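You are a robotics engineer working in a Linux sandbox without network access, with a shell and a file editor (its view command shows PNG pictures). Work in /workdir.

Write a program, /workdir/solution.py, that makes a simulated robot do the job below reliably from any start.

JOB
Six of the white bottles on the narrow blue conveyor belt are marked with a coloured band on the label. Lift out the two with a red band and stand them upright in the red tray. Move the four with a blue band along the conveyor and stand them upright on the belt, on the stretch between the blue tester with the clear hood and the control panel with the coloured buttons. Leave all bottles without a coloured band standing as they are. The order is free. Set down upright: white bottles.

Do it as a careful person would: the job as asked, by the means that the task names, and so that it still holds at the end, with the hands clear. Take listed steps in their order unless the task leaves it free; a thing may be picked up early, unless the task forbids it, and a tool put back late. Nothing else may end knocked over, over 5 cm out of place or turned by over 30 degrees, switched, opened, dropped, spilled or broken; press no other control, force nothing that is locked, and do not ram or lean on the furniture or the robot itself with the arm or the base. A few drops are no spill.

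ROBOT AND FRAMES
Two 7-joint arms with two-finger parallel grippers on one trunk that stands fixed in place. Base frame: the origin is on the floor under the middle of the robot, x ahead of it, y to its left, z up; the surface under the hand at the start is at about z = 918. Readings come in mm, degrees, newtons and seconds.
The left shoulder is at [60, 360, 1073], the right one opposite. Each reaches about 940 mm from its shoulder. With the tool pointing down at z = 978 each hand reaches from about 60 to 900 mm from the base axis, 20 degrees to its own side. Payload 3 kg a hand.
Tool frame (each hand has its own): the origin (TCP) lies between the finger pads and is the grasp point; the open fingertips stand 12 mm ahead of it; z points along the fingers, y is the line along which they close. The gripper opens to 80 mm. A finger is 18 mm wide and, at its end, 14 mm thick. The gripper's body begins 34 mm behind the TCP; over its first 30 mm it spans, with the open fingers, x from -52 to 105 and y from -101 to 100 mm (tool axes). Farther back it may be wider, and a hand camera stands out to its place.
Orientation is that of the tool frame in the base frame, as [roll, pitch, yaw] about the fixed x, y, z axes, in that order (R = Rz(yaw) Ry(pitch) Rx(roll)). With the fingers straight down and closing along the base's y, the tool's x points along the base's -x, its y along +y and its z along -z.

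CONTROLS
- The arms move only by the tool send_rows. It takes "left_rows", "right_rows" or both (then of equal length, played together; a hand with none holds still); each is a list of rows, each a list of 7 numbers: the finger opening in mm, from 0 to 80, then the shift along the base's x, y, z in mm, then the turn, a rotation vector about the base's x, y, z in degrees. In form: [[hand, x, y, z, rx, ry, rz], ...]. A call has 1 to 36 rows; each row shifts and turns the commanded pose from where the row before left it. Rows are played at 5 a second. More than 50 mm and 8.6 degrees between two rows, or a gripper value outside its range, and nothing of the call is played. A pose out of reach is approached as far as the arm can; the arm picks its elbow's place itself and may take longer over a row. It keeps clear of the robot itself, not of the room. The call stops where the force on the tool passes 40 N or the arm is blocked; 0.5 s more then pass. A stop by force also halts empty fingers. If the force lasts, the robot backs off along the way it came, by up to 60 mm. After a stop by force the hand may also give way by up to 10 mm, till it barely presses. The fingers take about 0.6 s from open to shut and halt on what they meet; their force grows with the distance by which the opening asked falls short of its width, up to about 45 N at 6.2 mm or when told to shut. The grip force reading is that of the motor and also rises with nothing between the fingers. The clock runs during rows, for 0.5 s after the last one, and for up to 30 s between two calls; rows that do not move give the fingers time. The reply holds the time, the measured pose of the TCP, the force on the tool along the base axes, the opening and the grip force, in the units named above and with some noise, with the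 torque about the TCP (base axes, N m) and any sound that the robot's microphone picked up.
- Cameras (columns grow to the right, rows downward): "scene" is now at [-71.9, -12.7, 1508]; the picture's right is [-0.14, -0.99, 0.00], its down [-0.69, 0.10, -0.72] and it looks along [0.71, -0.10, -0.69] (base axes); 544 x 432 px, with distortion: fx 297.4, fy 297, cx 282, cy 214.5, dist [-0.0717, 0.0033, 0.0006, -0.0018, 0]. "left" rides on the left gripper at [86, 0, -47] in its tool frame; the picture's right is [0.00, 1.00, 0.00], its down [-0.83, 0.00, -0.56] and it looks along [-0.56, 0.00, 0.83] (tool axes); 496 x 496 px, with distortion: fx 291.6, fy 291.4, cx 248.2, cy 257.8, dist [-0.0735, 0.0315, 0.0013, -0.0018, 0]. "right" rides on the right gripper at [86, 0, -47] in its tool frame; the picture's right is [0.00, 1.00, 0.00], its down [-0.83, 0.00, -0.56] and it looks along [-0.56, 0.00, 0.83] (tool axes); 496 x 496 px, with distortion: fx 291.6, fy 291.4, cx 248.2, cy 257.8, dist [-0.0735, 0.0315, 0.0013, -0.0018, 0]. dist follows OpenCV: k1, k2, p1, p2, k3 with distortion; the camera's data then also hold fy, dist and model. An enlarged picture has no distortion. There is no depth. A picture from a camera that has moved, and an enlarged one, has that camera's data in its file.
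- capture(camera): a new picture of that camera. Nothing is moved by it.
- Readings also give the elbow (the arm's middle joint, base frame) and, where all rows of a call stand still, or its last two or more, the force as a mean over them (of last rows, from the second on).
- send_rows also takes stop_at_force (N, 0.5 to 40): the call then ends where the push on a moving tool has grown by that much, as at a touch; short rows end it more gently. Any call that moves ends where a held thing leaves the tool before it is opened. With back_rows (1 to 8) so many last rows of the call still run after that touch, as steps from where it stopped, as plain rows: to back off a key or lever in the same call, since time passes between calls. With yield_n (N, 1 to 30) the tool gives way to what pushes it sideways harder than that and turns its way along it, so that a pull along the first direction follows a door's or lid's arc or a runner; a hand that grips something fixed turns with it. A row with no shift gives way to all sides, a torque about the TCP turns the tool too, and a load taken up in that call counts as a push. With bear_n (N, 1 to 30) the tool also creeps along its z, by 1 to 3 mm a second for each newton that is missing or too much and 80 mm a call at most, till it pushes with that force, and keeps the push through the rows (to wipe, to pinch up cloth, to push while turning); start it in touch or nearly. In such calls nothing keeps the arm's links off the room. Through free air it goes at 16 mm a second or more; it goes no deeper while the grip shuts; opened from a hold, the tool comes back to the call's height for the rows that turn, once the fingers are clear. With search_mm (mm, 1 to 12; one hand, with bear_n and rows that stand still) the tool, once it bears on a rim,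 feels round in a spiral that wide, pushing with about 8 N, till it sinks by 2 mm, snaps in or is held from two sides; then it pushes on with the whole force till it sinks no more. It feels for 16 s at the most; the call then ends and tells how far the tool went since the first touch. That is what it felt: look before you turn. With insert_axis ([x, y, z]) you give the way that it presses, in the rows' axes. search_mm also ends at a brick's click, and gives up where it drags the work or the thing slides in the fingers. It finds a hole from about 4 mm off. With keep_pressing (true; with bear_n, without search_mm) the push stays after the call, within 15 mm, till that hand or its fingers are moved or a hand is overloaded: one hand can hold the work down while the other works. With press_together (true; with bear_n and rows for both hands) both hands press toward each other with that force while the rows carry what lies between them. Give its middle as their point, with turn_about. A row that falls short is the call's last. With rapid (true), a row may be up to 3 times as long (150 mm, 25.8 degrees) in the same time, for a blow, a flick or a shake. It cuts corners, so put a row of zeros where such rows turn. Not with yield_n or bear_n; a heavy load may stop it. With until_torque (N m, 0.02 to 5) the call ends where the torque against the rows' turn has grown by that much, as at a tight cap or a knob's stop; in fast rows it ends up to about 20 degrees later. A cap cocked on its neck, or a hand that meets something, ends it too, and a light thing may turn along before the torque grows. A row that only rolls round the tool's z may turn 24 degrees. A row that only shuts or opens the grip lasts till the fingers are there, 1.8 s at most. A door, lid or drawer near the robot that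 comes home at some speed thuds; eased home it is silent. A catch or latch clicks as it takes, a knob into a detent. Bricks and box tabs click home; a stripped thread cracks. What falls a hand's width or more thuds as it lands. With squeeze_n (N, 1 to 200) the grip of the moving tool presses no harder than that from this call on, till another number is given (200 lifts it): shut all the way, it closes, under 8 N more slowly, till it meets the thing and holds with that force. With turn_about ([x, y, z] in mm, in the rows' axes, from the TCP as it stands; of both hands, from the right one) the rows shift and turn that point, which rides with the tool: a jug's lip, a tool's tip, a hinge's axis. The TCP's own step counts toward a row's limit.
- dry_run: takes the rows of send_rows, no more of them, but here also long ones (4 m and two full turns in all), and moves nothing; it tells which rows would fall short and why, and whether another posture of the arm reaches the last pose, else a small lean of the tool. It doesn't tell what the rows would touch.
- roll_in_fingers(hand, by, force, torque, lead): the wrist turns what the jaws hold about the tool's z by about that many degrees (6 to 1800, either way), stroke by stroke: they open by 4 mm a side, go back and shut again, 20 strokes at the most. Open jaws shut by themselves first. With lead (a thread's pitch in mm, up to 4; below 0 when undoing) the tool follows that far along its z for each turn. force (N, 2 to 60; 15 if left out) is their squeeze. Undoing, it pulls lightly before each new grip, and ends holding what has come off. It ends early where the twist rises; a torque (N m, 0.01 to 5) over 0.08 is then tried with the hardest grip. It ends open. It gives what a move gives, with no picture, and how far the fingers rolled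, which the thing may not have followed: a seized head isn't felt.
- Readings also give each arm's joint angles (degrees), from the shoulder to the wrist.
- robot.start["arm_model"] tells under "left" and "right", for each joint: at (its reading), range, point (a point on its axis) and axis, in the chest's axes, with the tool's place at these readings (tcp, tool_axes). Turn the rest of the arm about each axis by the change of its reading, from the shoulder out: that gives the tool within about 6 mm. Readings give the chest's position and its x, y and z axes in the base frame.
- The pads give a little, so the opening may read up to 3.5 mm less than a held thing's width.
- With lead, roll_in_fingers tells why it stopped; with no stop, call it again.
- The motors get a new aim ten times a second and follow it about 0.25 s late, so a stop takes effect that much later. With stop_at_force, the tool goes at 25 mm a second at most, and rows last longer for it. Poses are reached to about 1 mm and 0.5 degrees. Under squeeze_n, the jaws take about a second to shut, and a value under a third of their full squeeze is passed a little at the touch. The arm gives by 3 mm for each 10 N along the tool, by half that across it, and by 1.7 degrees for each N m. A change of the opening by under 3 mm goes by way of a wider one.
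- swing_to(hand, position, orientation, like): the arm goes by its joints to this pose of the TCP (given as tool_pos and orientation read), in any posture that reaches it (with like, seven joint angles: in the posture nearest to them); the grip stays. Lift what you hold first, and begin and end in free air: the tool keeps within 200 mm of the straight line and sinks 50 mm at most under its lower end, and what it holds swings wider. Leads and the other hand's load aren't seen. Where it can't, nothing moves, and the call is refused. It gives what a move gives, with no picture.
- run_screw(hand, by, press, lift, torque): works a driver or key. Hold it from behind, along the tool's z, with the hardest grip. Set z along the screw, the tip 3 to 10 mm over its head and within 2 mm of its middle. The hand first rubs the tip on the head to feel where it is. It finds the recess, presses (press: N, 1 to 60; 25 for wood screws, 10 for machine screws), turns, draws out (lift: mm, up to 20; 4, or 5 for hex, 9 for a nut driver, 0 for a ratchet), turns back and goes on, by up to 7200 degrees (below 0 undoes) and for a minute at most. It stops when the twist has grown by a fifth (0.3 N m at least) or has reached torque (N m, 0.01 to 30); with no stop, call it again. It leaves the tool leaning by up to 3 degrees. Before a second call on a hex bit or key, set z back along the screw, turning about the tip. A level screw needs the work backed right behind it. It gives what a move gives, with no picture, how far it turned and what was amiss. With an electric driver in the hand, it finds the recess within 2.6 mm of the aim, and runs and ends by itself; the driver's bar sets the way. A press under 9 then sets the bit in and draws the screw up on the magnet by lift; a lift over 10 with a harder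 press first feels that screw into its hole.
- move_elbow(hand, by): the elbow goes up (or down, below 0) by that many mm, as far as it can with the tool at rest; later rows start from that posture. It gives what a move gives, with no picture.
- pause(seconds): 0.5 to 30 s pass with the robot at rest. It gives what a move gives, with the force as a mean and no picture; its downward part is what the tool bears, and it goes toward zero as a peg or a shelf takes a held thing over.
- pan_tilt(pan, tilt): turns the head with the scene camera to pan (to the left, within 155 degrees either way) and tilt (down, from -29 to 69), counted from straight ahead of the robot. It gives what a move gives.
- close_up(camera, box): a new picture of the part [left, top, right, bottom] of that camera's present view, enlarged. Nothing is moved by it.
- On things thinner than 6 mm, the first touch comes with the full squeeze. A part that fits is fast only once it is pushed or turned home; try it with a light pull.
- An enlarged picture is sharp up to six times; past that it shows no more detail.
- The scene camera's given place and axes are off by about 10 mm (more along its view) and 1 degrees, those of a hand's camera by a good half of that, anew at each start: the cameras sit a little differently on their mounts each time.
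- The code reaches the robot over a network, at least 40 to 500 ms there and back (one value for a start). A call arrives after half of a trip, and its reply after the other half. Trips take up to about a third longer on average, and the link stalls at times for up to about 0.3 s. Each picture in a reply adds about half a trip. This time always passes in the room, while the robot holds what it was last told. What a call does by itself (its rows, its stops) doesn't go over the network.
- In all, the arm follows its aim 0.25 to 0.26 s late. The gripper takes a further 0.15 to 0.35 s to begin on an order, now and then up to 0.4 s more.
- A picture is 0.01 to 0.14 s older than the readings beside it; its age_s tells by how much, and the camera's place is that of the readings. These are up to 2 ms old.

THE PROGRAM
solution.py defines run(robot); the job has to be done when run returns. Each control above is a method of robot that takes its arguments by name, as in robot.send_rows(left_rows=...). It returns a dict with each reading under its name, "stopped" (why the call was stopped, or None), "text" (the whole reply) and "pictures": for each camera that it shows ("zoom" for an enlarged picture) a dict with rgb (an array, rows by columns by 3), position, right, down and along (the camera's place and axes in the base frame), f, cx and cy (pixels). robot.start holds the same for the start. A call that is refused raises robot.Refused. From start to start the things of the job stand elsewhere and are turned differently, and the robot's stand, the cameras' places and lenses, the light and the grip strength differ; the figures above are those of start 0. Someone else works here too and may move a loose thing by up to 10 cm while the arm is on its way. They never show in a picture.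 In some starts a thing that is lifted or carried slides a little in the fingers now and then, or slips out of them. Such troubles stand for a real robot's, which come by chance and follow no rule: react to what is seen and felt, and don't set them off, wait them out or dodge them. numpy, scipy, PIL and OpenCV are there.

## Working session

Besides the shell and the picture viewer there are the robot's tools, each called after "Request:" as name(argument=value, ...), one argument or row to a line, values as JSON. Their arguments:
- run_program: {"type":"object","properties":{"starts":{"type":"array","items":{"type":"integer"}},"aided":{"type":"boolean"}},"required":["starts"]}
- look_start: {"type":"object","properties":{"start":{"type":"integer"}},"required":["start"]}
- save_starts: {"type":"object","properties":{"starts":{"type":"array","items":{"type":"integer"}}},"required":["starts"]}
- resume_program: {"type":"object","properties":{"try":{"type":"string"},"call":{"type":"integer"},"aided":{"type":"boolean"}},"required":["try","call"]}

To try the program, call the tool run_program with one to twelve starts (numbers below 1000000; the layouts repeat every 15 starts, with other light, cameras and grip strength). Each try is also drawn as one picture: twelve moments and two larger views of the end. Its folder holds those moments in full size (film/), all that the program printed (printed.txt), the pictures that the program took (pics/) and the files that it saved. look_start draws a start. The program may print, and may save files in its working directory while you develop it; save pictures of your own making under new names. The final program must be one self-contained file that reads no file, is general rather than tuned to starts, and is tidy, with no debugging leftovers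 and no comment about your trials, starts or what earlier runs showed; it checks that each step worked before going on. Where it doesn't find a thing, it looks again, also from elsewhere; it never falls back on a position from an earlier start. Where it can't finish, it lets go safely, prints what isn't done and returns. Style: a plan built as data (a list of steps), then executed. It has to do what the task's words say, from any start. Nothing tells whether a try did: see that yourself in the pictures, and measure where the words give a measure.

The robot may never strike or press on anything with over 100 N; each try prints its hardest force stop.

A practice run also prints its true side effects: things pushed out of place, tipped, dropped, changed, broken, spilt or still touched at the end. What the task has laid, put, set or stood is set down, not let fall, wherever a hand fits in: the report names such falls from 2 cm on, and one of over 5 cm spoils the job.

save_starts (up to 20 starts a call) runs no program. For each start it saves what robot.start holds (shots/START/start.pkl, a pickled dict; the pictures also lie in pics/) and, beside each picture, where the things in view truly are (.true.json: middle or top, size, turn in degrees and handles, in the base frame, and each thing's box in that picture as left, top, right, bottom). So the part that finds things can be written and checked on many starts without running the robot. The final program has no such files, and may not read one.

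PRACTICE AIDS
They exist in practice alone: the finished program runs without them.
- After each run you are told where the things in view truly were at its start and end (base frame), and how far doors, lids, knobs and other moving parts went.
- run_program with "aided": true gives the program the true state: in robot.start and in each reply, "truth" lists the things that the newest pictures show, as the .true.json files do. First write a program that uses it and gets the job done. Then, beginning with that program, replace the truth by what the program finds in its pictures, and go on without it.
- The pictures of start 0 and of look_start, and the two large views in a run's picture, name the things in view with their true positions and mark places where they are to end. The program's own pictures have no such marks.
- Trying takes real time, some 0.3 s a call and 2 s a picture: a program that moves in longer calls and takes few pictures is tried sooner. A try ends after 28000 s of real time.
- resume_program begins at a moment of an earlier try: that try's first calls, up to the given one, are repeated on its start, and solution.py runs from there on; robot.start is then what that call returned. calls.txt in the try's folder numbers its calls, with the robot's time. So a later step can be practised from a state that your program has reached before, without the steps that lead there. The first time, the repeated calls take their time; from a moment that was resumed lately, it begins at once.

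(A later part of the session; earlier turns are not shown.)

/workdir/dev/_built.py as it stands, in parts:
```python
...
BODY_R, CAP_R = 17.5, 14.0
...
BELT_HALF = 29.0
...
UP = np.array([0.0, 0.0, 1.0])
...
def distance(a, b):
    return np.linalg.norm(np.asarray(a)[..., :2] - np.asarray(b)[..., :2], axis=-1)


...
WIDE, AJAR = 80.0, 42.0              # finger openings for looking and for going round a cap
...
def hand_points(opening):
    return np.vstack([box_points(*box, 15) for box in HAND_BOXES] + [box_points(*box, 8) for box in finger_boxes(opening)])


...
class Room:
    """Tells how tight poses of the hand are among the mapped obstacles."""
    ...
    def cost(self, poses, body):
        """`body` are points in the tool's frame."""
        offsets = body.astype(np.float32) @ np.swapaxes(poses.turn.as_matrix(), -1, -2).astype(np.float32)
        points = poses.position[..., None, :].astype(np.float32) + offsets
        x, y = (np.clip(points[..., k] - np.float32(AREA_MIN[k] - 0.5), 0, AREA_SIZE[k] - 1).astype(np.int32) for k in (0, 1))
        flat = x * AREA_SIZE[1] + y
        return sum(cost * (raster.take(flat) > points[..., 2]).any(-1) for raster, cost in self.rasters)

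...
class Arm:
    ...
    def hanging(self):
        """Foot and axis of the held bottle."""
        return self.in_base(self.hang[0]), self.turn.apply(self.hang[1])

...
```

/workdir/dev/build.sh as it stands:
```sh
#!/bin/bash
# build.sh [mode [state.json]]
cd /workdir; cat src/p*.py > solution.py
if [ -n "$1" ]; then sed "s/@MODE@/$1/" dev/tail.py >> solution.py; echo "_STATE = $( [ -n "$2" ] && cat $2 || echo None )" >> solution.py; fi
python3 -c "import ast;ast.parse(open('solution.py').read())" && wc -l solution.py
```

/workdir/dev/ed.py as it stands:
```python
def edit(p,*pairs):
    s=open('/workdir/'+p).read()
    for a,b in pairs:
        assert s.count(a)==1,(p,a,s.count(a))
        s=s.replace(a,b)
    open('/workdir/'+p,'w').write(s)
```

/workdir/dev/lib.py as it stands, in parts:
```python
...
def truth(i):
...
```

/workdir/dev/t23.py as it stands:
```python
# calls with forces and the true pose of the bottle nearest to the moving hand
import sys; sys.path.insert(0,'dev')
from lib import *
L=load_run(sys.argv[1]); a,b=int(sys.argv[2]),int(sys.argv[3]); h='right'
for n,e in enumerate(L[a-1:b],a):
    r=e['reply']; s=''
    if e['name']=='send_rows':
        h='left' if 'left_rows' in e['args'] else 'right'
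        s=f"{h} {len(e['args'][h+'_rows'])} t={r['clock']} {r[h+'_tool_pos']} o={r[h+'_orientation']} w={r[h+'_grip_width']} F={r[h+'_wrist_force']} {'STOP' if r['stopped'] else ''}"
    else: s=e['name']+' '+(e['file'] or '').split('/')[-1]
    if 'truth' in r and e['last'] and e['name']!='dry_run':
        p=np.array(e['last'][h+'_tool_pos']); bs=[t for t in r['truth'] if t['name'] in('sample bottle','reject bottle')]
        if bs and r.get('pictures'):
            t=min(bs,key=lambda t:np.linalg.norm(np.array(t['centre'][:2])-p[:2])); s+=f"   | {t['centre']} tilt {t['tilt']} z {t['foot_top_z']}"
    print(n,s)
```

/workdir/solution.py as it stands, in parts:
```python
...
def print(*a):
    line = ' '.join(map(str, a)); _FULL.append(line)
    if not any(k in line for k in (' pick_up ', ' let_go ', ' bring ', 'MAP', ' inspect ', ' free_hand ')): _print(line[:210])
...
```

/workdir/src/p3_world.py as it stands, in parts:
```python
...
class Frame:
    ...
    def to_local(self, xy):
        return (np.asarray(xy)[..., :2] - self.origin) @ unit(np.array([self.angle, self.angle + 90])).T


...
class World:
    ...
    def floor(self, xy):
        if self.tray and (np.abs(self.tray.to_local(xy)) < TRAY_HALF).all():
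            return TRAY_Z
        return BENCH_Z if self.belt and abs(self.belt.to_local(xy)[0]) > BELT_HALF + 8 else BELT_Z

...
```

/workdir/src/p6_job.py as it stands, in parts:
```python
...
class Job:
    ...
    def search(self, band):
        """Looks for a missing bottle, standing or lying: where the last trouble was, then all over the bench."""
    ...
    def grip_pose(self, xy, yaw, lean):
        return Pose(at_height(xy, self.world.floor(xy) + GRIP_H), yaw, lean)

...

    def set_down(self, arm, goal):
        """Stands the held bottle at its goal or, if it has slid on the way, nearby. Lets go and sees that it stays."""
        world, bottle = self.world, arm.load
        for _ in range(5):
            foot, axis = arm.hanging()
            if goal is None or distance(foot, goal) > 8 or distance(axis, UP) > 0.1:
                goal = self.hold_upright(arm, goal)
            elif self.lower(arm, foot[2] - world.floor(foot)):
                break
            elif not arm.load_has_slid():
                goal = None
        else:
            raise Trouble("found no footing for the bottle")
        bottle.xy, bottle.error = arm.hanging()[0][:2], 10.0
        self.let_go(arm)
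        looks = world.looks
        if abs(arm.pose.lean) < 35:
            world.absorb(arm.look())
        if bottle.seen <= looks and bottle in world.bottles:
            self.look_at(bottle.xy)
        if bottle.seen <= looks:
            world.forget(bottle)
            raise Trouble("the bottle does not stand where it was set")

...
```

Request:
run_program(
  starts=[84,85,86,87,88,89,90,91],
  aided=true,
)

```text
start 84: the program ran to its end; ended at 455 s after 288 calls; force stops 0; side effects: none; picture: runs/025_start84/film.png
truly, at the start (base frame, mm): reject bottle middle [770.0, 228.0, 966.0], turned 90.0 degrees; red reject tray top [443.0, -228.0, 921.0], turned 54.0 degrees; reject bottle middle [713.0, 62.0, 964.0], turned -20.0 degrees; sample bottle middle [819.0, -12.0, 964.0], turned -175.0 degrees; belt's infeed stretch top [770.0, -280.0, 920.0], turned 0.0 degrees; sample bottle middle [770.0, 93.0, 966.0], turned -90.0 degrees; sample bottle middle [770.0, 183.0, 966.0], turned 180.0 degrees; sample bottle middle [770.0, 318.0, 966.0], turned 0.0 degrees; gold cap middle [546.0, 371.0, 1011.0], turned -89.0 degrees; gold cap middle [604.0, 368.0, 1011.0], turned -96.0 degrees; white bottle middle [546.0, 371.0, 968.0], turned -89.0 degrees; gold cap middle [665.0, 368.0, 1011.0], turned -113.0 degrees; white bottle middle [604.0, 368.0, 968.0], turned -96.0 degrees; gold cap middle [547.0, 451.0, 1011.0], turned -103.0 degrees; red reject tray middle [443.0, -228.0, 935.0], turned 54.0 degrees; gold cap middle [605.0, 452.0, 1011.0], turned -70.0 degrees
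truly, at the end (base frame, mm): reject bottle middle [469.0, -197.0, 968.0], turned 90.0 degrees; red reject tray top [443.0, -228.0, 921.0], turned 54.0 degrees; reject bottle middle [426.0, -264.0, 968.0], turned -20.0 degrees; sample bottle middle [769.0, -387.0, 966.0], turned 147.0 degrees; belt's infeed stretch top [770.0, -280.0, 920.0], turned 0.0 degrees; sample bottle middle [770.0, -315.0, 966.0], turned -98.0 degrees; sample bottle middle [772.0, -241.0, 966.0], turned 158.0 degrees; sample bottle middle [770.0, -169.0, 966.0], turned 37.0 degrees; gold cap middle [546.0, 528.0, 1011.0], turned -87.0 degrees; gold cap middle [547.0, 451.0, 1011.0], turned -103.0 degrees; start button middle [557.0, -515.0, 982.0], slid to -0.0 (shut 0.0, open 4.0); stop button middle [557.0, -580.0, 982.0], slid to -0.0 (shut 0.0, open 4.0); white bottle middle [546.0, 528.0, 968.0], turned -87.0 degrees; gold cap middle [546.0, 371.0, 1011.0], turned -89.0 degrees; gold cap middle [604.0, 532.0, 1011.0], turned -112.0 degrees; jog button middle [557.0, -645.0, 982.0], slid to -0.0 (shut 0.0, open 4.0)
truly, parts that move: start button slides from 0 (shut) to 4 (open) mm: -0 at the start, -0 to -0 on the way, -0 at the end; stop button slides from 0 (shut) to 4 (open) mm: -0 at the start, -0 to -0 on the way, -0 at the end; jog button slides from 0 (shut) to 4 (open) mm: -0 at the start, -0 to -0 on the way, -0 at the end; test button slides from 0 (shut) to 4 (open) mm: -0 at the start, -0 to -0 on the way, -0 at the end; tester hood turns from 0 (shut) to 95 (open) degrees: -0 at the start, -0 to -0 on the way, -0 at the end; speed dial turns from 0 (shut) to 90 (open) degrees: 45 at the start, 45 to 45 on the way, 45 at the end; stop gate turns from 0 (shut) to 90 (open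) degrees: 0 at the start, 0 to 0 on the way, 0 at the end; direction switch turns from 0 (shut) to 90 (open) degrees: 0 at the start, 0 to 0 on the way, 0 at the end
  #225 TEST BOTTLE blue@[768.4, 317.4] [-46. -30.]
bring: the bottle is not where it was seen
  #228 t=365.9 search blue
END 288

start 85: the program ran to its end; ended at 481 s after 298 calls; force stops 0; side effects: none; picture: runs/025_start85/film.png
truly, at the start (base frame, mm): reject bottle middle [820.0, 228.0, 966.0], turned 90.0 degrees; red reject tray top [550.0, -183.0, 921.0], turned 25.0 degrees; reject bottle middle [773.0, 59.0, 964.0], turned 82.0 degrees; sample bottle middle [820.0, -52.0, 966.0], turned -39.0 degrees; belt's infeed stretch top [820.0, -280.0, 920.0], turned 0.0 degrees; sample bottle middle [820.0, 93.0, 966.0], turned -90.0 degrees; sample bottle middle [820.0, 183.0, 966.0], turned 180.0 degrees; sample bottle middle [820.0, 318.0, 966.0], turned 0.0 degrees; gold cap middle [596.0, 371.0, 1011.0], turned -89.0 degrees; red reject tray middle [550.0, -183.0, 935.0], turned 25.0 degrees; gold cap middle [654.0, 368.0, 1011.0], turned -96.0 degrees; white bottle middle [596.0, 371.0, 968.0], turned -89.0 degrees; gold cap middle [597.0, 451.0, 1011.0], turned -103.0 degrees; white bottle middle [654.0, 368.0, 968.0], turned -96.0 degrees; white bottle middle [597.0, 451.0, 968.0], turned -103.0 degrees; gold cap middle [655.0, 452.0, 1011.0], turned -70.0 degrees
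truly, at the end (base frame, mm): reject bottle middle [591.0, -170.0, 968.0], turned 90.0 degrees; red reject tray top [550.0, -183.0, 921.0], turned 25.0 degrees; reject bottle middle [513.0, -202.0, 968.0], turned 82.0 degrees; sample bottle middle [821.0, -387.0, 966.0], turned -53.0 degrees; belt's infeed stretch top [820.0, -280.0, 920.0], turned 0.0 degrees; sample bottle middle [819.0, -314.0, 966.0], turned -83.0 degrees; sample bottle middle [820.0, -242.0, 966.0], turned 157.0 degrees; sample bottle middle [818.0, -168.0, 966.0], turned 45.0 degrees; gold cap middle [596.0, 528.0, 1011.0], turned -87.0 degrees; gold cap middle [597.0, 451.0, 1011.0], turned -103.0 degrees; start button middle [607.0, -515.0, 982.0], slid to -0.0 (shut 0.0, open 4.0); stop button middle [607.0, -580.0, 982.0], slid to -0.0 (shut 0.0, open 4.0); white bottle middle [596.0, 528.0, 968.0], turned -87.0 degrees; gold cap middle [596.0, 371.0, 1011.0], turned -89.0 degrees; jog button middle [607.0, -645.0, 982.0], slid to -0.0 (shut 0.0, open 4.0); white bottle middle [597.0, 451.0, 968.0], turned -103.0 degrees
truly, parts that move: start button slides from 0 (shut) to 4 (open) mm: -0 at the start, -0 to -0 on the way, -0 at the end; stop button slides from 0 (shut) to 4 (open) mm: -0 at the start, -0 to -0 on the way, -0 at the end; jog button slides from 0 (shut) to 4 (open) mm: -0 at the start, -0 to -0 on the way, -0 at the end; test button slides from 0 (shut) to 4 (open) mm: -0 at the start, -0 to -0 on the way, -0 at the end; tester hood turns from 0 (shut) to 95 (open) degrees: -0 at the start, -0 to -0 on the way, -0 at the end; speed dial turns from 0 (shut) to 90 (open) degrees: 45 at the start, 45 to 45 on the way, 45 at the end; stop gate turns from 0 (shut) to 90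 (open) degrees: 0 at the start, 0 to 0 on the way, 0 at the end; direction switch turns from 0 (shut) to 90 (open) degrees: 0 at the start, 0 to 0 on the way, 0 at the end
  #32 TEST BOTTLE blue@[819.9, -51.6] [-85.  28.]
bring: the bottle is not where it was seen
  #35 TEST BOTTLE blue@[820.1, -52.0] [-86.  -6.]
bring: the bottle is not where it was seen
  #38 t=78.4 search blue
  #117 TEST BOTTLE blue@[670.5, 19.6] [ 0. 68.]
bring: the bottle is not where it was seen
  #121 TEST BOTTLE blue@[670.7, 18.5] [19. 92.]
bring: the bottle is not where it was seen
END 298

start 86: the program ran to its end; ended at 630 s after 340 calls; force stops 0; side effects: none; picture: runs/025_start86/film.png
truly, at the start (base frame, mm): reject bottle middle [770.0, 228.0, 966.0], turned 90.0 degrees; red reject tray top [471.0, -73.0, 921.0], turned 96.0 degrees; reject bottle middle [770.0, 48.0, 966.0], turned 0.0 degrees; sample bottle middle [780.0, -34.0, 966.0], turned 28.0 degrees; belt's infeed stretch top [770.0, -280.0, 920.0], turned 0.0 degrees; sample bottle middle [770.0, 93.0, 966.0], turned -90.0 degrees; sample bottle middle [770.0, 183.0, 966.0], turned 180.0 degrees; sample bottle middle [770.0, 318.0, 966.0], turned 0.0 degrees; gold cap middle [546.0, 371.0, 1011.0], turned -89.0 degrees; gold cap middle [604.0, 368.0, 1011.0], turned -96.0 degrees; white bottle middle [546.0, 371.0, 968.0], turned -89.0 degrees; gold cap middle [665.0, 368.0, 1011.0], turned -113.0 degrees; white bottle middle [604.0, 368.0, 968.0], turned -96.0 degrees; gold cap middle [547.0, 451.0, 1011.0], turned -103.0 degrees; gold cap middle [605.0, 452.0, 1011.0], turned -70.0 degrees; white bottle middle [665.0, 368.0, 968.0], turned -113.0 degrees
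truly, at the end (base frame, mm): reject bottle middle [474.0, -112.0, 968.0], turned 90.0 degrees; red reject tray top [471.0, -73.0, 921.0], turned 96.0 degrees; reject bottle middle [464.0, -29.0, 968.0], turned -7.0 degrees; sample bottle middle [768.0, -387.0, 966.0], turned -24.0 degrees; belt's infeed stretch top [770.0, -280.0, 920.0], turned 0.0 degrees; sample bottle middle [769.0, -168.0, 966.0], turned -146.0 degrees; sample bottle middle [770.0, -313.0, 966.0], turned -173.0 degrees; sample bottle middle [770.0, -240.0, 966.0], turned 46.0 degrees; gold cap middle [546.0, 528.0, 1011.0], turned -87.0 degrees; gold cap middle [547.0, 451.0, 1011.0], turned -103.0 degrees; start button middle [557.0, -515.0, 982.0], slid to -0.0 (shut 0.0, open 4.0); stop button middle [557.0, -580.0, 982.0], slid to -0.0 (shut 0.0, open 4.0); white bottle middle [546.0, 528.0, 968.0], turned -87.0 degrees; gold cap middle [604.0, 532.0, 1011.0], turned -112.0 degrees; gold cap middle [546.0, 371.0, 1011.0], turned -89.0 degrees; jog button middle [557.0, -645.0, 982.0], slid to -0.0 (shut 0.0, open 4.0)
truly, parts that move: speed dial turns from 0 (shut) to 90 (open) degrees: 45 at the start, 45 to 45 on the way, 45 at the end; start button slides from 0 (shut) to 4 (open) mm: -0 at the start, -0 to -0 on the way, -0 at the end; stop gate turns from 0 (shut) to 90 (open) degrees: 0 at the start, 0 to 0 on the way, 0 at the end; stop button slides from 0 (shut) to 4 (open) mm: -0 at the start, -0 to -0 on the way, -0 at the end; jog button slides from 0 (shut) to 4 (open) mm: -0 at the start, -0 to -0 on the way, -0 at the end; test button slides from 0 (shut) to 4 (open) mm: -0 at the start, -0 to -0 on the way, -0 at the end; direction switch turns from 0 (shut) to 90 (open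) degrees: 0 at the start, 0 to 0 on the way, 0 at the end; tester hood turns from 0 (shut) to 95 (open) degrees: -0 at the start, -0 to -0 on the way, -0 at the end
  #34 TEST BOTTLE blue@[779.5, -32.4] [-93. -23.]
bring: the bottle is not where it was seen
  #37 t=85.5 search blue
  #39 TEST BOTTLE blue@[779.0, -34.0] [14. 33.]
bring: no way to move the bottle
  #69 TEST TRAY [ -6. -46.]
      #81 TRAY MOVED Frame(origin=array([ 461.47573775, -117.60369399]), angle=np.float64(-80.30820279836706)) Frame(origin=array([467.69458858, -70.8539659 ]), angle=np.float64(-83.25))
  #94 TEST BOTTLE blue@[769.2, 92.9] [-70.  26.]
bring: the bottle is not where it was seen
      #135 HANG slide/off/tilt [15.0, 1.0, 0.5, 2.5, -6.1] shares [0.93, 0.67, 0.97, 0.94, 0.58] at [689.0, -127.0, 1021.0]
  #135 t=271.3 hold_upright right@[689.1, -127.1, 1020.8] w=27.2 [769.0, -313.0]
      #139 HANG slide/off/tilt [14.0, 1.0, -1.0, -0.5, 0.2] shares [0.93, 0.67, 0.97, 0.96, 0.59] at [669.0, -120.0, 1033.0]
      #156 HANG slide/off/tilt [16.0, -0.5, 0.5, 5.1, -5.6] shares [0.93, 0.69, 0.97, 0.94, 0.55] at [715.0, -210.0, 1021.0]
  #156 t=307.9 hold_upright right@[715.0, -210.1, 1021.4] w=27.6 [769.0, -313.0]
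bring: the bottle slipped out
bring: the bottle is not where it was seen
END 340

start 87: the program ran to its end; ended at 504 s after 305 calls; force stops 0; side effects: none; picture: runs/025_start87/film.png
truly, at the start (base frame, mm): reject bottle middle [770.0, 228.0, 966.0], turned 90.0 degrees; red reject tray top [412.0, -238.0, 921.0], turned -134.0 degrees; reject bottle middle [770.0, 48.0, 966.0], turned 0.0 degrees; sample bottle middle [711.0, 34.0, 964.0], turned -62.0 degrees; belt's infeed stretch top [770.0, -280.0, 920.0], turned 0.0 degrees; sample bottle middle [770.0, 93.0, 966.0], turned -90.0 degrees; sample bottle middle [770.0, 183.0, 966.0], turned 180.0 degrees; sample bottle middle [770.0, 318.0, 966.0], turned 0.0 degrees; gold cap middle [604.0, 368.0, 1011.0], turned -96.0 degrees; gold cap middle [546.0, 371.0, 1011.0], turned -89.0 degrees; gold cap middle [665.0, 368.0, 1011.0], turned -113.0 degrees; gold cap middle [605.0, 452.0, 1011.0], turned -70.0 degrees; white bottle middle [604.0, 368.0, 968.0], turned -96.0 degrees; gold cap middle [547.0, 451.0, 1011.0], turned -103.0 degrees; gold cap middle [666.0, 450.0, 1011.0], turned -90.0 degrees; white bottle middle [546.0, 371.0, 968.0], turned -89.0 degrees
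truly, at the end (base frame, mm): reject bottle middle [444.0, -211.0, 968.0], turned 90.0 degrees; red reject tray top [412.0, -238.0, 921.0], turned -134.0 degrees; reject bottle middle [386.0, -271.0, 968.0], turned 0.0 degrees; sample bottle middle [769.0, -387.0, 966.0], turned -61.0 degrees; belt's infeed stretch top [770.0, -280.0, 920.0], turned 0.0 degrees; sample bottle middle [769.0, -313.0, 966.0], turned -105.0 degrees; sample bottle middle [770.0, -241.0, 966.0], turned 173.0 degrees; sample bottle middle [770.0, -169.0, 966.0], turned 68.0 degrees; gold cap middle [546.0, 528.0, 1011.0], turned -87.0 degrees; gold cap middle [547.0, 451.0, 1011.0], turned -103.0 degrees; start button middle [557.0, -515.0, 982.0], slid to -0.0 (shut 0.0, open 4.0); stop button middle [557.0, -580.0, 982.0], slid to -0.0 (shut 0.0, open 4.0); white bottle middle [546.0, 528.0, 968.0], turned -87.0 degrees; gold cap middle [546.0, 371.0, 1011.0], turned -89.0 degrees; gold cap middle [604.0, 532.0, 1011.0], turned -112.0 degrees; gold cap middle [386.0, -271.0, 1011.0], turned 0.0 degrees
truly, parts that move: start button slides from 0 (shut) to 4 (open) mm: -0 at the start, -0 to -0 on the way, -0 at the end; speed dial turns from 0 (shut) to 90 (open) degrees: 45 at the start, 45 to 45 on the way, 45 at the end; stop button slides from 0 (shut) to 4 (open) mm: -0 at the start, -0 to -0 on the way, -0 at the end; jog button slides from 0 (shut) to 4 (open) mm: -0 at the start, -0 to -0 on the way, -0 at the end; stop gate turns from 0 (shut) to 90 (open) degrees: 0 at the start, 0 to 0 on the way, 0 at the end; direction switch turns from 0 (shut) to 90 (open) degrees: 0 at the start, 0 to 0 on the way, 0 at the end; test button slides from 0 (shut) to 4 (open) mm: -0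 at the start, -0 to -0 on the way, -0 at the end; tester hood turns from 0 (shut) to 95 (open) degrees: -0 at the start, -0 to -0 on the way, -0 at the end
  #97 TEST BOTTLE blue@[769.5, 93.3] [ -7. -46.]
bring: the bottle is not where it was seen
  #102 TEST BOTTLE blue@[770.5, 93.3] [ -2. -25.]
  #127 TEST BOTTLE blue@[649.8, -49.8] [ -2. -91.]
bring: the bottle is not where it was seen
  #131 TEST BOTTLE blue@[649.9, -50.3] [-8. 27.]
END 305

start 88: the program ran to its end; ended at 521 s after 300 calls; force stops 0; side effects: none; picture: runs/025_start88/film.png
truly, at the start (base frame, mm): reject bottle middle [770.0, 228.0, 966.0], turned 90.0 degrees; red reject tray top [362.0, 76.0, 921.0], turned 159.0 degrees; reject bottle middle [764.0, -6.0, 966.0], turned 131.0 degrees; sample bottle middle [700.0, 37.0, 964.0], turned -80.0 degrees; belt's infeed stretch top [770.0, -280.0, 920.0], turned 0.0 degrees; sample bottle middle [781.0, 68.0, 966.0], turned -110.0 degrees; sample bottle middle [770.0, 183.0, 966.0], turned 180.0 degrees; sample bottle middle [770.0, 318.0, 966.0], turned 0.0 degrees; gold cap middle [604.0, 368.0, 1011.0], turned -96.0 degrees; gold cap middle [546.0, 371.0, 1011.0], turned -89.0 degrees; gold cap middle [665.0, 368.0, 1011.0], turned -113.0 degrees; gold cap middle [605.0, 452.0, 1011.0], turned -70.0 degrees; gold cap middle [547.0, 451.0, 1011.0], turned -103.0 degrees; gold cap middle [666.0, 450.0, 1011.0], turned -90.0 degrees; white bottle middle [604.0, 368.0, 968.0], turned -96.0 degrees; white bottle middle [546.0, 371.0, 968.0], turned -89.0 degrees
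truly, at the end (base frame, mm): reject bottle middle [401.0, 64.0, 968.0], turned 105.0 degrees; red reject tray top [362.0, 76.0, 921.0], turned 159.0 degrees; reject bottle middle [322.0, 92.0, 968.0], turned 131.0 degrees; sample bottle middle [769.0, -385.0, 966.0], turned -80.0 degrees; belt's infeed stretch top [770.0, -280.0, 920.0], turned 0.0 degrees; sample bottle middle [770.0, -312.0, 966.0], turned -170.0 degrees; sample bottle middle [771.0, -241.0, 966.0], turned -180.0 degrees; sample bottle middle [770.0, -169.0, 966.0], turned 22.0 degrees; gold cap middle [546.0, 528.0, 1011.0], turned -87.0 degrees; gold cap middle [547.0, 451.0, 1011.0], turned -103.0 degrees; start button middle [557.0, -515.0, 982.0], slid to -0.0 (shut 0.0, open 4.0); stop button middle [557.0, -580.0, 982.0], slid to -0.0 (shut 0.0, open 4.0); white bottle middle [546.0, 528.0, 968.0], turned -87.0 degrees; gold cap middle [546.0, 371.0, 1011.0], turned -89.0 degrees; gold cap middle [604.0, 532.0, 1011.0], turned -112.0 degrees; jog button middle [557.0, -645.0, 982.0], slid to -0.0 (shut 0.0, open 4.0)
truly, parts that move: start button slides from 0 (shut) to 4 (open) mm: -0 at the start, -0 to -0 on the way, -0 at the end; stop button slides from 0 (shut) to 4 (open) mm: -0 at the start, -0 to -0 on the way, -0 at the end; jog button slides from 0 (shut) to 4 (open) mm: -0 at the start, -0 to -0 on the way, -0 at the end; test button slides from 0 (shut) to 4 (open) mm: -0 at the start, -0 to -0 on the way, -0 at the end; speed dial turns from 0 (shut) to 90 (open) degrees: 45 at the start, 45 to 45 on the way, 45 at the end; stop gate turns from 0 (shut) to 90 (open) degrees: 0 at the start, 0 to 0 on the way, 0 at the end; direction switch turns from 0 (shut) to 90 (open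) degrees: 0 at the start, 0 to 0 on the way, 0 at the end; inspection lamp switch turns from 0 (shut) to 90 (open) degrees: 0 at the start, 0 to 0 on the way, 0 at the end
  #32 TEST BOTTLE blue@[700.7, 37.5] [-24.  77.]
bring: the bottle is not where it was seen
  #176 TEST TRAY [79.  7.]
      #188 HANG slide/off/tilt [14.5, 1.5, -0.0, 0.5, 0.0] shares [0.95, 0.6, 0.97, 0.94, 0.59] at [660.0, 202.0, 1020.0]
  #188 t=333.7 hold_upright left@[660.0, 202.2, 1020.5] w=27.1 [480.0, 71.0]
      #192 HANG slide/off/tilt [15.0, 1.7, 0.1, -0.1, -0.3] shares [0.95, 0.61, 0.97, 0.95, 0.57] at [660.0, 202.0, 1033.0]
      #207 HANG slide/off/tilt [15.5, 3.0, 0.5, -0.3, -1.4] shares [0.93, 0.66, 0.96, 0.95, 0.63] at [616.0, 134.0, 1021.0]
  #207 t=362.3 hold_upright left@[616.4, 133.8, 1021.4] w=27.0 [480.0, 71.0]
      #211 HANG slide/off/tilt [17.0, 4.0, 0.0, 0.2, -0.4] shares [0.93, 0.67, 0.96, 0.91, 0.62] at [627.0, 151.0, 1035.0]
      #227 TRAY MOVED Frame(origin=array([440.33449328,  83.07700611]), angle=np.float64(-17.0658808800441)) Frame(origin=array([360.62545455,  76.59272727]), angle=np.float64(-20.5))
END 300

start 89: the program ran to its end; ended at 470 s after 296 calls; force stops 0; side effects: none; picture: runs/025_start89/film.png
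truly, at the start (base frame, mm): reject bottle middle [770.0, 228.0, 966.0], turned 90.0 degrees; red reject tray top [396.0, -17.0, 921.0], turned -29.0 degrees; reject bottle middle [770.0, 48.0, 966.0], turned 0.0 degrees; sample bottle middle [712.0, -22.0, 964.0], turned 126.0 degrees; belt's infeed stretch top [770.0, -280.0, 920.0], turned 0.0 degrees; sample bottle middle [770.0, 93.0, 966.0], turned -90.0 degrees; sample bottle middle [770.0, 183.0, 966.0], turned 180.0 degrees; sample bottle middle [770.0, 318.0, 966.0], turned 0.0 degrees; gold cap middle [546.0, 371.0, 1011.0], turned -89.0 degrees; gold cap middle [604.0, 368.0, 1011.0], turned -96.0 degrees; white bottle middle [546.0, 371.0, 968.0], turned -89.0 degrees; gold cap middle [665.0, 368.0, 1011.0], turned -113.0 degrees; white bottle middle [604.0, 368.0, 968.0], turned -96.0 degrees; gold cap middle [547.0, 451.0, 1011.0], turned -103.0 degrees; gold cap middle [605.0, 452.0, 1011.0], turned -70.0 degrees; white bottle middle [665.0, 368.0, 968.0], turned -113.0 degrees
truly, at the end (base frame, mm): reject bottle middle [434.0, -35.0, 968.0], turned 90.0 degrees; red reject tray top [396.0, -17.0, 921.0], turned -29.0 degrees; reject bottle middle [361.0, 3.0, 968.0], turned 15.0 degrees; sample bottle middle [768.0, -389.0, 966.0], turned 126.0 degrees; belt's infeed stretch top [770.0, -280.0, 920.0], turned 0.0 degrees; sample bottle middle [768.0, -315.0, 966.0], turned -75.0 degrees; sample bottle middle [770.0, -242.0, 966.0], turned 173.0 degrees; sample bottle middle [767.0, -167.0, 966.0], turned 30.0 degrees; gold cap middle [546.0, 528.0, 1011.0], turned -87.0 degrees; gold cap middle [547.0, 451.0, 1011.0], turned -103.0 degrees; start button middle [557.0, -515.0, 982.0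], slid to -0.0 (shut 0.0, open 4.0); stop button middle [557.0, -580.0, 982.0], slid to -0.0 (shut 0.0, open 4.0); white bottle middle [546.0, 528.0, 968.0], turned -87.0 degrees; gold cap middle [604.0, 532.0, 1011.0], turned -112.0 degrees; gold cap middle [546.0, 371.0, 1011.0], turned -89.0 degrees; jog button middle [557.0, -645.0, 982.0], slid to -0.0 (shut 0.0, open 4.0)
truly, parts that move: speed dial turns from 0 (shut) to 90 (open) degrees: 45 at the start, 45 to 45 on the way, 45 at the end; start button slides from 0 (shut) to 4 (open) mm: -0 at the start, -0 to -0 on the way, -0 at the end; stop gate turns from 0 (shut) to 90 (open) degrees: 0 at the start, 0 to 0 on the way, 0 at the end; test button slides from 0 (shut) to 4 (open) mm: -0 at the start, -0 to -0 on the way, -0 at the end; stop button slides from 0 (shut) to 4 (open) mm: -0 at the start, -0 to -0 on the way, -0 at the end; jog button slides from 0 (shut) to 4 (open) mm: -0 at the start, -0 to -0 on the way, -0 at the end; tester hood turns from 0 (shut) to 95 (open) degrees: -0 at the start, -0 to -0 on the way, -0 at the end; direction switch turns from 0 (shut) to 90 (open) degrees: 0 at the start, 0 to 0 on the way, 0 at the end
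  #60 TEST BOTTLE red@[770.7, 48.6] [-25.   9.]
  #195 TEST TRAY [ 17. -45.]
      #209 TRAY MOVED Frame(origin=array([414.41496983, -60.83095918]), angle=np.float64(-25.68270778713578)) Frame(origin=array([398.1703163 , -16.29927007]), angle=np.float64(-28.75))
  #230 TEST BOTTLE blue@[770.5, 317.8] [-94.  11.]
bring: the bottle is not where it was seen
  #261 TEST BOTTLE blue@[669.7, 22.7] [  9. -72.]
bring: the bottle is not where it was seen
END 296

start 90: the program ran to its end; ended at 472 s after 286 calls; force stops 0; side effects: none; picture: runs/025_start90/film.png
truly, at the start (base frame, mm): reject bottle middle [720.0, 178.0, 966.0], turned 90.0 degrees; red reject tray top [249.0, -150.0, 921.0], turned -96.0 degrees; reject bottle middle [714.0, -106.0, 966.0], turned 177.0 degrees; sample bottle middle [723.0, -27.0, 966.0], turned 120.0 degrees; belt's infeed stretch top [720.0, -330.0, 920.0], turned 0.0 degrees; sample bottle middle [720.0, 43.0, 966.0], turned -90.0 degrees; sample bottle middle [720.0, 133.0, 966.0], turned 180.0 degrees; sample bottle middle [720.0, 268.0, 966.0], turned 0.0 degrees; gold cap middle [615.0, 318.0, 1011.0], turned -113.0 degrees; gold cap middle [722.0, 222.0, 1009.0], turned -63.0 degrees; gold cap middle [720.0, 268.0, 1009.0], turned 0.0 degrees; gold cap middle [720.0, 178.0, 1009.0], turned 90.0 degrees; gold cap middle [554.0, 318.0, 1011.0], turned -96.0 degrees; gold cap middle [722.0, 312.0, 1009.0], turned -35.0 degrees; gold cap middle [720.0, 133.0, 1009.0], turned 180.0 degrees; white bottle middle [615.0, 318.0, 968.0], turned -113.0 degrees
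truly, at the end (base frame, mm): reject bottle middle [250.0, -105.0, 968.0], turned 82.0 degrees; red reject tray top [249.0, -150.0, 921.0], turned -96.0 degrees; reject bottle middle [241.0, -186.0, 968.0], turned 176.0 degrees; sample bottle middle [720.0, -436.0, 966.0], turned 120.0 degrees; belt's infeed stretch top [720.0, -330.0, 920.0], turned 0.0 degrees; sample bottle middle [721.0, -365.0, 966.0], turned -113.0 degrees; sample bottle middle [720.0, -290.0, 966.0], turned -179.0 degrees; sample bottle middle [721.0, -218.0, 966.0], turned 45.0 degrees; gold cap middle [496.0, 478.0, 1011.0], turned -87.0 degrees; start button middle [507.0, -565.0, 982.0], slid to -0.0 (shut 0.0, open 4.0); gold cap middle [497.0, 401.0, 1011.0], turned -103.0 degrees; gold cap middle [554.0, 482.0, 1011.0], turned -112.0 degrees; stop button middle [507.0, -630.0, 982.0], slid to -0.0 (shut 0.0, open 4.0); white bottle middle [496.0, 478.0, 968.0], turned -87.0 degrees; gold cap middle [555.0, 402.0, 1011.0], turned -70.0 degrees; jog button middle [507.0, -695.0, 982.0], slid to -0.0 (shut 0.0, open 4.0)
truly, parts that move: start button slides from 0 (shut) to 4 (open) mm: -0 at the start, -0 to -0 on the way, -0 at the end; stop button slides from 0 (shut) to 4 (open) mm: -0 at the start, -0 to -0 on the way, -0 at the end; jog button slides from 0 (shut) to 4 (open) mm: -0 at the start, -0 to -0 on the way, -0 at the end; test button slides from 0 (shut) to 4 (open) mm: -0 at the start, -0 to -0 on the way, -0 at the end; speed dial turns from 0 (shut) to 90 (open) degrees: 45 at the start, 45 to 45 on the way, 45 at the end; stop gate turns from 0 (shut) to 90 (open) degrees: 0 at the start, 0 to 0 on the way, 0 at the end; direction switch turns from 0 (shut) to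 90 (open) degrees: 0 at the start, 0 to 0 on the way, 0 at the end; tester hood turns from 0 (shut) to 95 (open) degrees: -0 at the start, -0 to -0 on the way, -0 at the end
      #39 left hand would fall short: row 22 (row 22: the arm would meet the other arm; short by 23.0 mm and 0.0 degrees; no clear posture reaches the last pose from here; it does with the tool turned by [-13.0
  #132 TEST BOTTLE blue@[720.9, 133.7] [-56.  -1.]
bring: the bottle is not where it was seen
  #135 t=230.7 search blue
  #218 TEST BOTTLE blue@[719.2, 268.6] [-27.  -2.]
END 286

start 91: the program ran to its end; ended at 494 s after 299 calls; force stops 0; side effects: none; picture: runs/025_start91/film.png
truly, at the start (base frame, mm): reject bottle middle [770.0, 228.0, 966.0], turned 90.0 degrees; red reject tray top [305.0, -207.0, 921.0], turned -107.0 degrees; reject bottle middle [770.0, 48.0, 966.0], turned 0.0 degrees; sample bottle middle [762.0, -19.0, 966.0], turned -100.0 degrees; belt's infeed stretch top [770.0, -280.0, 920.0], turned 0.0 degrees; sample bottle middle [770.0, 93.0, 966.0], turned -90.0 degrees; sample bottle middle [770.0, 183.0, 966.0], turned 180.0 degrees; sample bottle middle [770.0, 318.0, 966.0], turned 0.0 degrees; gold cap middle [604.0, 368.0, 1011.0], turned -96.0 degrees; gold cap middle [546.0, 371.0, 1011.0], turned -89.0 degrees; gold cap middle [665.0, 368.0, 1011.0], turned -113.0 degrees; gold cap middle [605.0, 452.0, 1011.0], turned -70.0 degrees; gold cap middle [547.0, 451.0, 1011.0], turned -103.0 degrees; white bottle middle [604.0, 368.0, 968.0], turned -96.0 degrees; gold cap middle [666.0, 450.0, 1011.0], turned -90.0 degrees; white bottle middle [546.0, 371.0, 968.0], turned -89.0 degrees
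truly, at the end (base frame, mm): reject bottle middle [316.0, -167.0, 968.0], turned 83.0 degrees; red reject tray top [305.0, -207.0, 921.0], turned -107.0 degrees; reject bottle middle [289.0, -247.0, 968.0], turned 0.0 degrees; sample bottle middle [769.0, -387.0, 966.0], turned -138.0 degrees; belt's infeed stretch top [770.0, -280.0, 920.0], turned 0.0 degrees; sample bottle middle [770.0, -313.0, 966.0], turned -90.0 degrees; sample bottle middle [771.0, -239.0, 966.0], turned -172.0 degrees; sample bottle middle [769.0, -168.0, 966.0], turned 45.0 degrees; gold cap middle [546.0, 528.0, 1011.0], turned -87.0 degrees; gold cap middle [547.0, 451.0, 1011.0], turned -103.0 degrees; start button middle [557.0, -515.0, 982.0], slid to -0.0 (shut 0.0, open 4.0); stop button middle [557.0, -580.0, 982.0], slid to -0.0 (shut 0.0, open 4.0); white bottle middle [546.0, 528.0, 968.0], turned -87.0 degrees; gold cap middle [604.0, 532.0, 1011.0], turned -112.0 degrees; gold cap middle [546.0, 371.0, 1011.0], turned -89.0 degrees; jog button middle [557.0, -645.0, 982.0], slid to -0.0 (shut 0.0, open 4.0)
truly, parts that move: test button slides from 0 (shut) to 4 (open) mm: -0 at the start, -0 to -0 on the way, -0 at the end; start button slides from 0 (shut) to 4 (open) mm: -0 at the start, -0 to -0 on the way, -0 at the end; stop button slides from 0 (shut) to 4 (open) mm: -0 at the start, -0 to -0 on the way, -0 at the end; jog button slides from 0 (shut) to 4 (open) mm: -0 at the start, -0 to -0 on the way, -0 at the end; speed dial turns from 0 (shut) to 90 (open) degrees: 45 at the start, 45 to 45 on the way, 45 at the end; stop gate turns from 0 (shut) to 90 (open) degrees: 0 at the start, 0 to 0 on the way, 0 at the end; direction switch turns from 0 (shut) to 90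 (open) degrees: 0 at the start, 0 to 0 on the way, 0 at the end; tester hood turns from 0 (shut) to 95 (open) degrees: -0 at the start, -0 to -0 on the way, -0 at the end
  #142 TEST BOTTLE blue@[769.5, 183.2] [-47.  57.]
bring: the bottle is not where it was seen
  #230 TEST BOTTLE blue@[769.3, 317.9] [-57.  43.]
bring: the bottle is not where it was seen
  #261 TEST BOTTLE blue@[669.4, 20.7] [ 68. -46.]
bring: the bottle is not where it was seen
  #265 TEST BOTTLE blue@[670.1, 20.3] [10. 71.]
bring: the bottle is not where it was seen
END 299
```

```bash
cd /workdir; wc -l solution.py src/*.py; python3 - <<'EOF'
import sys; sys.path.insert(0,'dev')
from lib import *
for i in (13,11): print(i,[b for b in truth(i)['B'] if b[2]],truth(i)['tray'])
EOF
grep -n "MAP \[" runs/025_start88/full.txt; sed -n '/TEST TRAY/,$p' runs/025_start88/full.txt | cut -c1-190 | head -24; python3 dev/t23.py runs/025_start86 148 166
```

```text
  1774 solution.py
    66 src/p1_head.py
   364 src/p2_view.py
   304 src/p3_world.py
   295 src/p4_paths.py
   116 src/p5_arm.py
   485 src/p6_job.py
  3404 total
13 [(770.0, 228.0, 'red'), (764.0, -6.0, 'red'), (700.0, 37.0, 'blue'), (781.0, 68.0, 'blue'), (770.0, 183.0, 'blue'), (770.0, 318.0, 'blue')] (362.0, 76.0, 159.0)
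11 [(770.0, 228.0, 'red'), (770.0, 48.0, 'red'), (780.0, -34.0, 'blue'), (770.0, 93.0, 'blue'), (770.0, 183.0, 'blue'), (770.0, 318.0, 'blue')] (471.0, -73.0, 96.0)
2:MAP ['blue@[768.9, 318.3]', 'blue@[781.6, 68.2]', 'red@[768.9, 228.1]', 'blue@[769.1, 183.1]', 'blue@[700.7, 37.5]', 'red@[764.6, -6.0]'] 22
  #176 TEST TRAY [79.  7.]
  #181 t=320.4 pick_up left@[770.0, 229.3, 1050.4] w=41.9 red@[769.9, 228.5] pose([769.9, 228.5, 1010.0] yaw=-82 lean=0) 28.0
      #188 HANG slide/off/tilt [14.5, 1.5, -0.0, 0.5, 0.0] shares [0.95, 0.6, 0.97, 0.94, 0.59] at [660.0, 202.0, 1020.0]
  #188 t=333.7 hold_upright left@[660.0, 202.2, 1020.5] w=27.1 [480.0, 71.0]
      #192 HANG slide/off/tilt [15.0, 1.7, 0.1, -0.1, -0.3] shares [0.95, 0.61, 0.97, 0.95, 0.57] at [660.0, 202.0, 1033.0]
  #193 t=342.0 let_go left@[660.1, 202.1, 1020.3] w=27.1
  #201 t=350.9 pick_up left@[659.6, 199.6, 1049.8] w=42.3 red@[659.2, 199.8] pose([659.2, 199.8, 1008.0] yaw=0 lean=0) 28.0
      #207 HANG slide/off/tilt [15.5, 3.0, 0.5, -0.3, -1.4] shares [0.93, 0.66, 0.96, 0.95, 0.63] at [616.0, 134.0, 1021.0]
  #207 t=362.3 hold_upright left@[616.4, 133.8, 1021.4] w=27.0 [480.0, 71.0]
      #211 HANG slide/off/tilt [17.0, 4.0, 0.0, 0.2, -0.4] shares [0.93, 0.67, 0.96, 0.91, 0.62] at [627.0, 151.0, 1035.0]
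  #212 t=370.7 let_go left@[627.4, 149.1, 1021.1] w=27.0
  #220 t=377.4 pick_up left@[628.6, 149.3, 1048.5] w=42.0 red@[629.0, 149.6] pose([629.0, 149.6, 1008.0] yaw=0 lean=0) 28.0
      #227 TRAY MOVED Frame(origin=array([440.33449328,  83.07700611]), angle=np.float64(-17.0658808800441)) Frame(origin=array([360.62545455,  76.59272727]), angle=np.float64(-20.5))
  #238 t=408.8 let_go left@[400.0, 62.5, 1012.6] w=27.2
  #242 t=413.1 bring blue@[769.3, 318.6]
  #246 t=419.4 pick_up left@[770.2, 318.6, 1051.1] w=42.2 blue@[769.3, 318.6] pose([769.3, 318.6, 1010.0] yaw=-90 lean=0) 28.0
  #265 t=452.2 let_go left@[669.1, 19.0, 1007.7] w=27.8
  #275 t=469.4 pick_up right@[669.3, 18.0, 1049.3] w=41.9 blue@[671.0, 17.8] pose([671.0, 17.8, 1008.0] yaw=0 lean=0) 28.0
  #287 t=491.8 let_go right@[771.1, -169.7, 1009.8] w=27.4
  #291 t=495.9 inspect red
  #296 t=507.6 inspect blue
END 300
148 capture 175_right   | [670.0, -120.0, 964.0] tilt 0 z [918.0, 1011.0]
149 dry_run 
150 right 4 t=297.8 [670.6, -121.1, 1033.4] o=[-179.9, 0.3, 180.0] w=42.5 F=[0.4, 0.1, -0.2] 
151 right 6 t=299.8 [669.3, -121.8, 1006.8] o=[-179.9, -0.3, 179.9] w=42.5 F=[-0.1, -0.2, 0.0] 
152 right 1 t=300.8 [669.6, -119.6, 1008.4] o=[179.8, 0.1, 179.9] w=42.5 F=[0.6, 0.1, -0.5] 
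153 right 3 t=302.6 [669.5, -119.5, 1008.4] o=[179.8, 0.1, 179.9] w=27.2 F=[1.3, 0.1, -0.7] 
154 right 4 t=304.4 [668.3, -120.1, 1020.2] o=[179.8, 0.1, 179.9] w=27.2 F=[0.0, 0.2, -1.5] 
155 right 13 t=307.9 [715.0, -210.1, 1021.4] o=[-179.7, -0.1, 165.1] w=27.6 F=[0.4, 1.1, 0.3] 
156 capture 184_right   | [711.0, -204.0, 966.0] tilt 7 z [917.0, 1015.0]
157 dry_run 
158 right 3 t=310.6 [714.9, -210.0, 1035.1] o=[-179.7, -0.1, 165.1] w=0.0 F=[0.0, -0.3, -0.4] 
159 right 3 t=312.5 [714.9, -210.0, 1035.3] o=[-179.7, -0.1, 165.1] w=42.1 F=[0.3, 0.1, -0.3] 
160 right 4 t=314.1 [715.0, -209.9, 1050.8] o=[-179.7, -0.1, 165.1] w=42.1 F=[0.1, 0.3, -0.4] 
161 right 16 t=319.4 [332.1, -540.9, 1220.9] o=[179.8, 0.2, 179.8] w=42.1 F=[0.2, -0.6, 0.4] 
162 left 25 t=325.2 [768.7, 182.6, 1048.4] o=[-179.8, -0.2, 82.4] w=41.9 F=[-0.6, 0.3, 0.6] 
163 close_up 192_zoom   | [770.0, 183.0, 966.0] tilt 0 z [920.0, 1013.0]
164 capture 193_left   | [770.0, 183.0, 966.0] tilt 0 z [920.0, 1013.0]
165 dry_run 
166 left 4 t=328.7 [770.7, 183.6, 1036.4] o=[179.6, 0.3, 82.4] w=41.9 F=[0.6, 0.7, -0.8] 
```

```bash
cd /workdir; cat dev/t22.py | head -30; python3 dev/t22.py runs/021* runs/023* runs/025* 2>&1 | tail; grep -h "HANG" runs/01[4-8]*/full.txt runs/025*/full.txt | awk '{print}' | cut -c1-140 | python3 -c "
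import sys,re,ast
for l in sys.stdin:
    m=re.search(r'tilt (\[.*?\]) shares (\[.*?\]) at (\[.*?\])',l)
    if m:
        d,s,p=map(ast.literal_eval,m.groups())
        if d[0]>6 and p[2]<1026 or d[0]>6 and p[2]>1040: print('slide',d[0],'tilt',d[3:], 'foot z',round(p[2]-d[0]-88.5,1),p)
"
```

```text
# things that moved while no hand held them
import sys; sys.path.insert(0,'dev')
from lib import *
for d in sys.argv[1:]:
    log=pickle.load(open(d+'/log.pkl','rb')); known={}; last=None
    for n,(name,a,r) in enumerate(log,1):
        if 'left_tool_pos' in r: last=r
        if not r.get('pictures') or 'truth' not in r: continue
        cur={}
        for t in r['truth']: cur.setdefault(t['name'],[]).append(np.array(t.get('centre',t.get('top'))))
        for nm in ('sample bottle','reject bottle','red reject tray'):
            if nm=='red reject tray': cur[nm]=cur.get(nm,[])[:1]
            for p in cur.get(nm,[]):
                old=known.get(nm)
                near=min(np.linalg.norm(p[:2]-np.array(last[h+'_tool_pos'])[:2]) for h in('left','right'))
                if old is not None and len(old) and min(np.linalg.norm(p[:2]-q[:2]) for q in old)>1.9 and (near>25 or 'tray' in nm): print(d[5:],n,nm,p,'was',min(old,key=lambda q:np.linalg.norm(p[:2]-q[:2])),'hand',round(near))
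            known.setdefault(nm,[]); known[nm]=known[nm]+cur.get(nm,[])
021_start83 260 reject bottle [ 444.   86. 1111.] was [480.  88. 969.] hand 25
021_start83 264 reject bottle [ 726.  283. 1153.] was [770. 278. 966.] hand 25
021_start83 266 reject bottle [ 716.   69. 1155.] was [709.  29. 964.] hand 25
021_start83 269 reject bottle [432. 316. 935.] was [403. 105. 978.] hand 247
021_start83 331 reject bottle [413.  58. 958.] was [ 416.   55. 1179.] hand 67
023_start81 224 reject bottle [ 632.   70. 1110.] was [630. 101. 976.] hand 25
023_start81 226 reject bottle [ 574.   42. 1180.] was [ 632.   70. 1110.] hand 26
023_start81 228 reject bottle [ 703.  332. 1153.] was [770. 178. 966.] hand 26
023_start81 230 reject bottle [672. 360. 950.] was [ 703.  332. 1153.] hand 268
025_start86 163 sample bottle [ 711. -210.  964.] was [ 711. -204.  966.] hand 397
slide 15.0 tilt [3.0, -3.1] foot z 916.5 [728.0, -135.0, 1020.0]
slide 12.5 tilt [-9.1, -2.9] foot z 920.0 [682.0, 254.0, 1021.0]
slide 10.5 tilt [23.8, 12.6] foot z 899.0 [764.0, -238.0, 998.0]
slide 12.5 tilt [1.4, -3.5] foot z 917.0 [723.0, -131.0, 1018.0]
slide 13.0 tilt [2.5, -5.6] foot z 918.5 [704.0, -34.0, 1020.0]
slide 12.5 tilt [-3.2, -5.2] foot z 920.0 [730.0, -146.0, 1021.0]
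slide 13.0 tilt [0.2, 0.8] foot z 919.5 [728.0, -42.0, 1021.0]
slide 15.2 tilt [2.3, -1.9] foot z 916.3 [687.0, -126.0, 1020.0]
slide 15.5 tilt [0.5, -0.5] foot z 916.0 [718.0, -77.0, 1020.0]
slide 13.0 tilt [-2.2, -3.0] foot z 919.5 [685.0, -132.0, 1021.0]
slide 13.5 tilt [0.2, -5.9] foot z 920.0 [769.0, -386.0, 1022.0]
slide 13.0 tilt [-7.2, -2.1] foot z 918.5 [683.0, 250.0, 1020.0]
slide 13.5 tilt [3.0, -2.6] foot z 919.0 [720.0, -66.0, 1021.0]
slide 6.4 tilt [2.2, 0.5] foot z 928.1 [278.0, 34.0, 1023.0]
slide 15.0 tilt [2.5, -6.1] foot z 917.5 [689.0, -127.0, 1021.0]
slide 16.0 tilt [5.1, -5.6] foot z 916.5 [715.0, -210.0, 1021.0]
slide 14.5 tilt [0.5, 0.0] foot z 917.0 [660.0, 202.0, 1020.0]
slide 15.5 tilt [-0.3, -1.4] foot z 917.0 [616.0, 134.0, 1021.0]
```

```bash
cd /workdir; cat > /tmp/e.py <<'EOF'
import sys; sys.path.insert(0,'dev')
from ed import edit
edit('src/p6_job.py',
("""    def set_down(self, arm, goal):
""","""    def stands_already(self, arm):
        \"\"\"Whether the held bottle has slid down onto a level place, where it can be gripped anew.\"\"\"
        world, (foot, axis) = self.world, arm.hanging()
        on_edge = abs(abs(world.belt.to_local(foot)[0]) - BELT_HALF) < BODY_R
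        if foot[2] > world.floor(foot) + 5 or distance(axis, UP) > 0.14 or on_edge:
            return False
        grip = self.grip_pose(foot[:2], arm.pose.yaw, arm.pose.lean)
        return Room(world, arm.load).cost(grip, hand_points(AJAR)) < 5

    def set_down(self, arm, goal):
"""),
("""            foot, axis = arm.hanging()
            if goal is None or""","""            if self.stands_already(arm):
                break
            foot, axis = arm.hanging()
            if goal is None or"""))
EOF
python3 /tmp/e.py; dev/build.sh drop
```

```text
1785 solution.py
```

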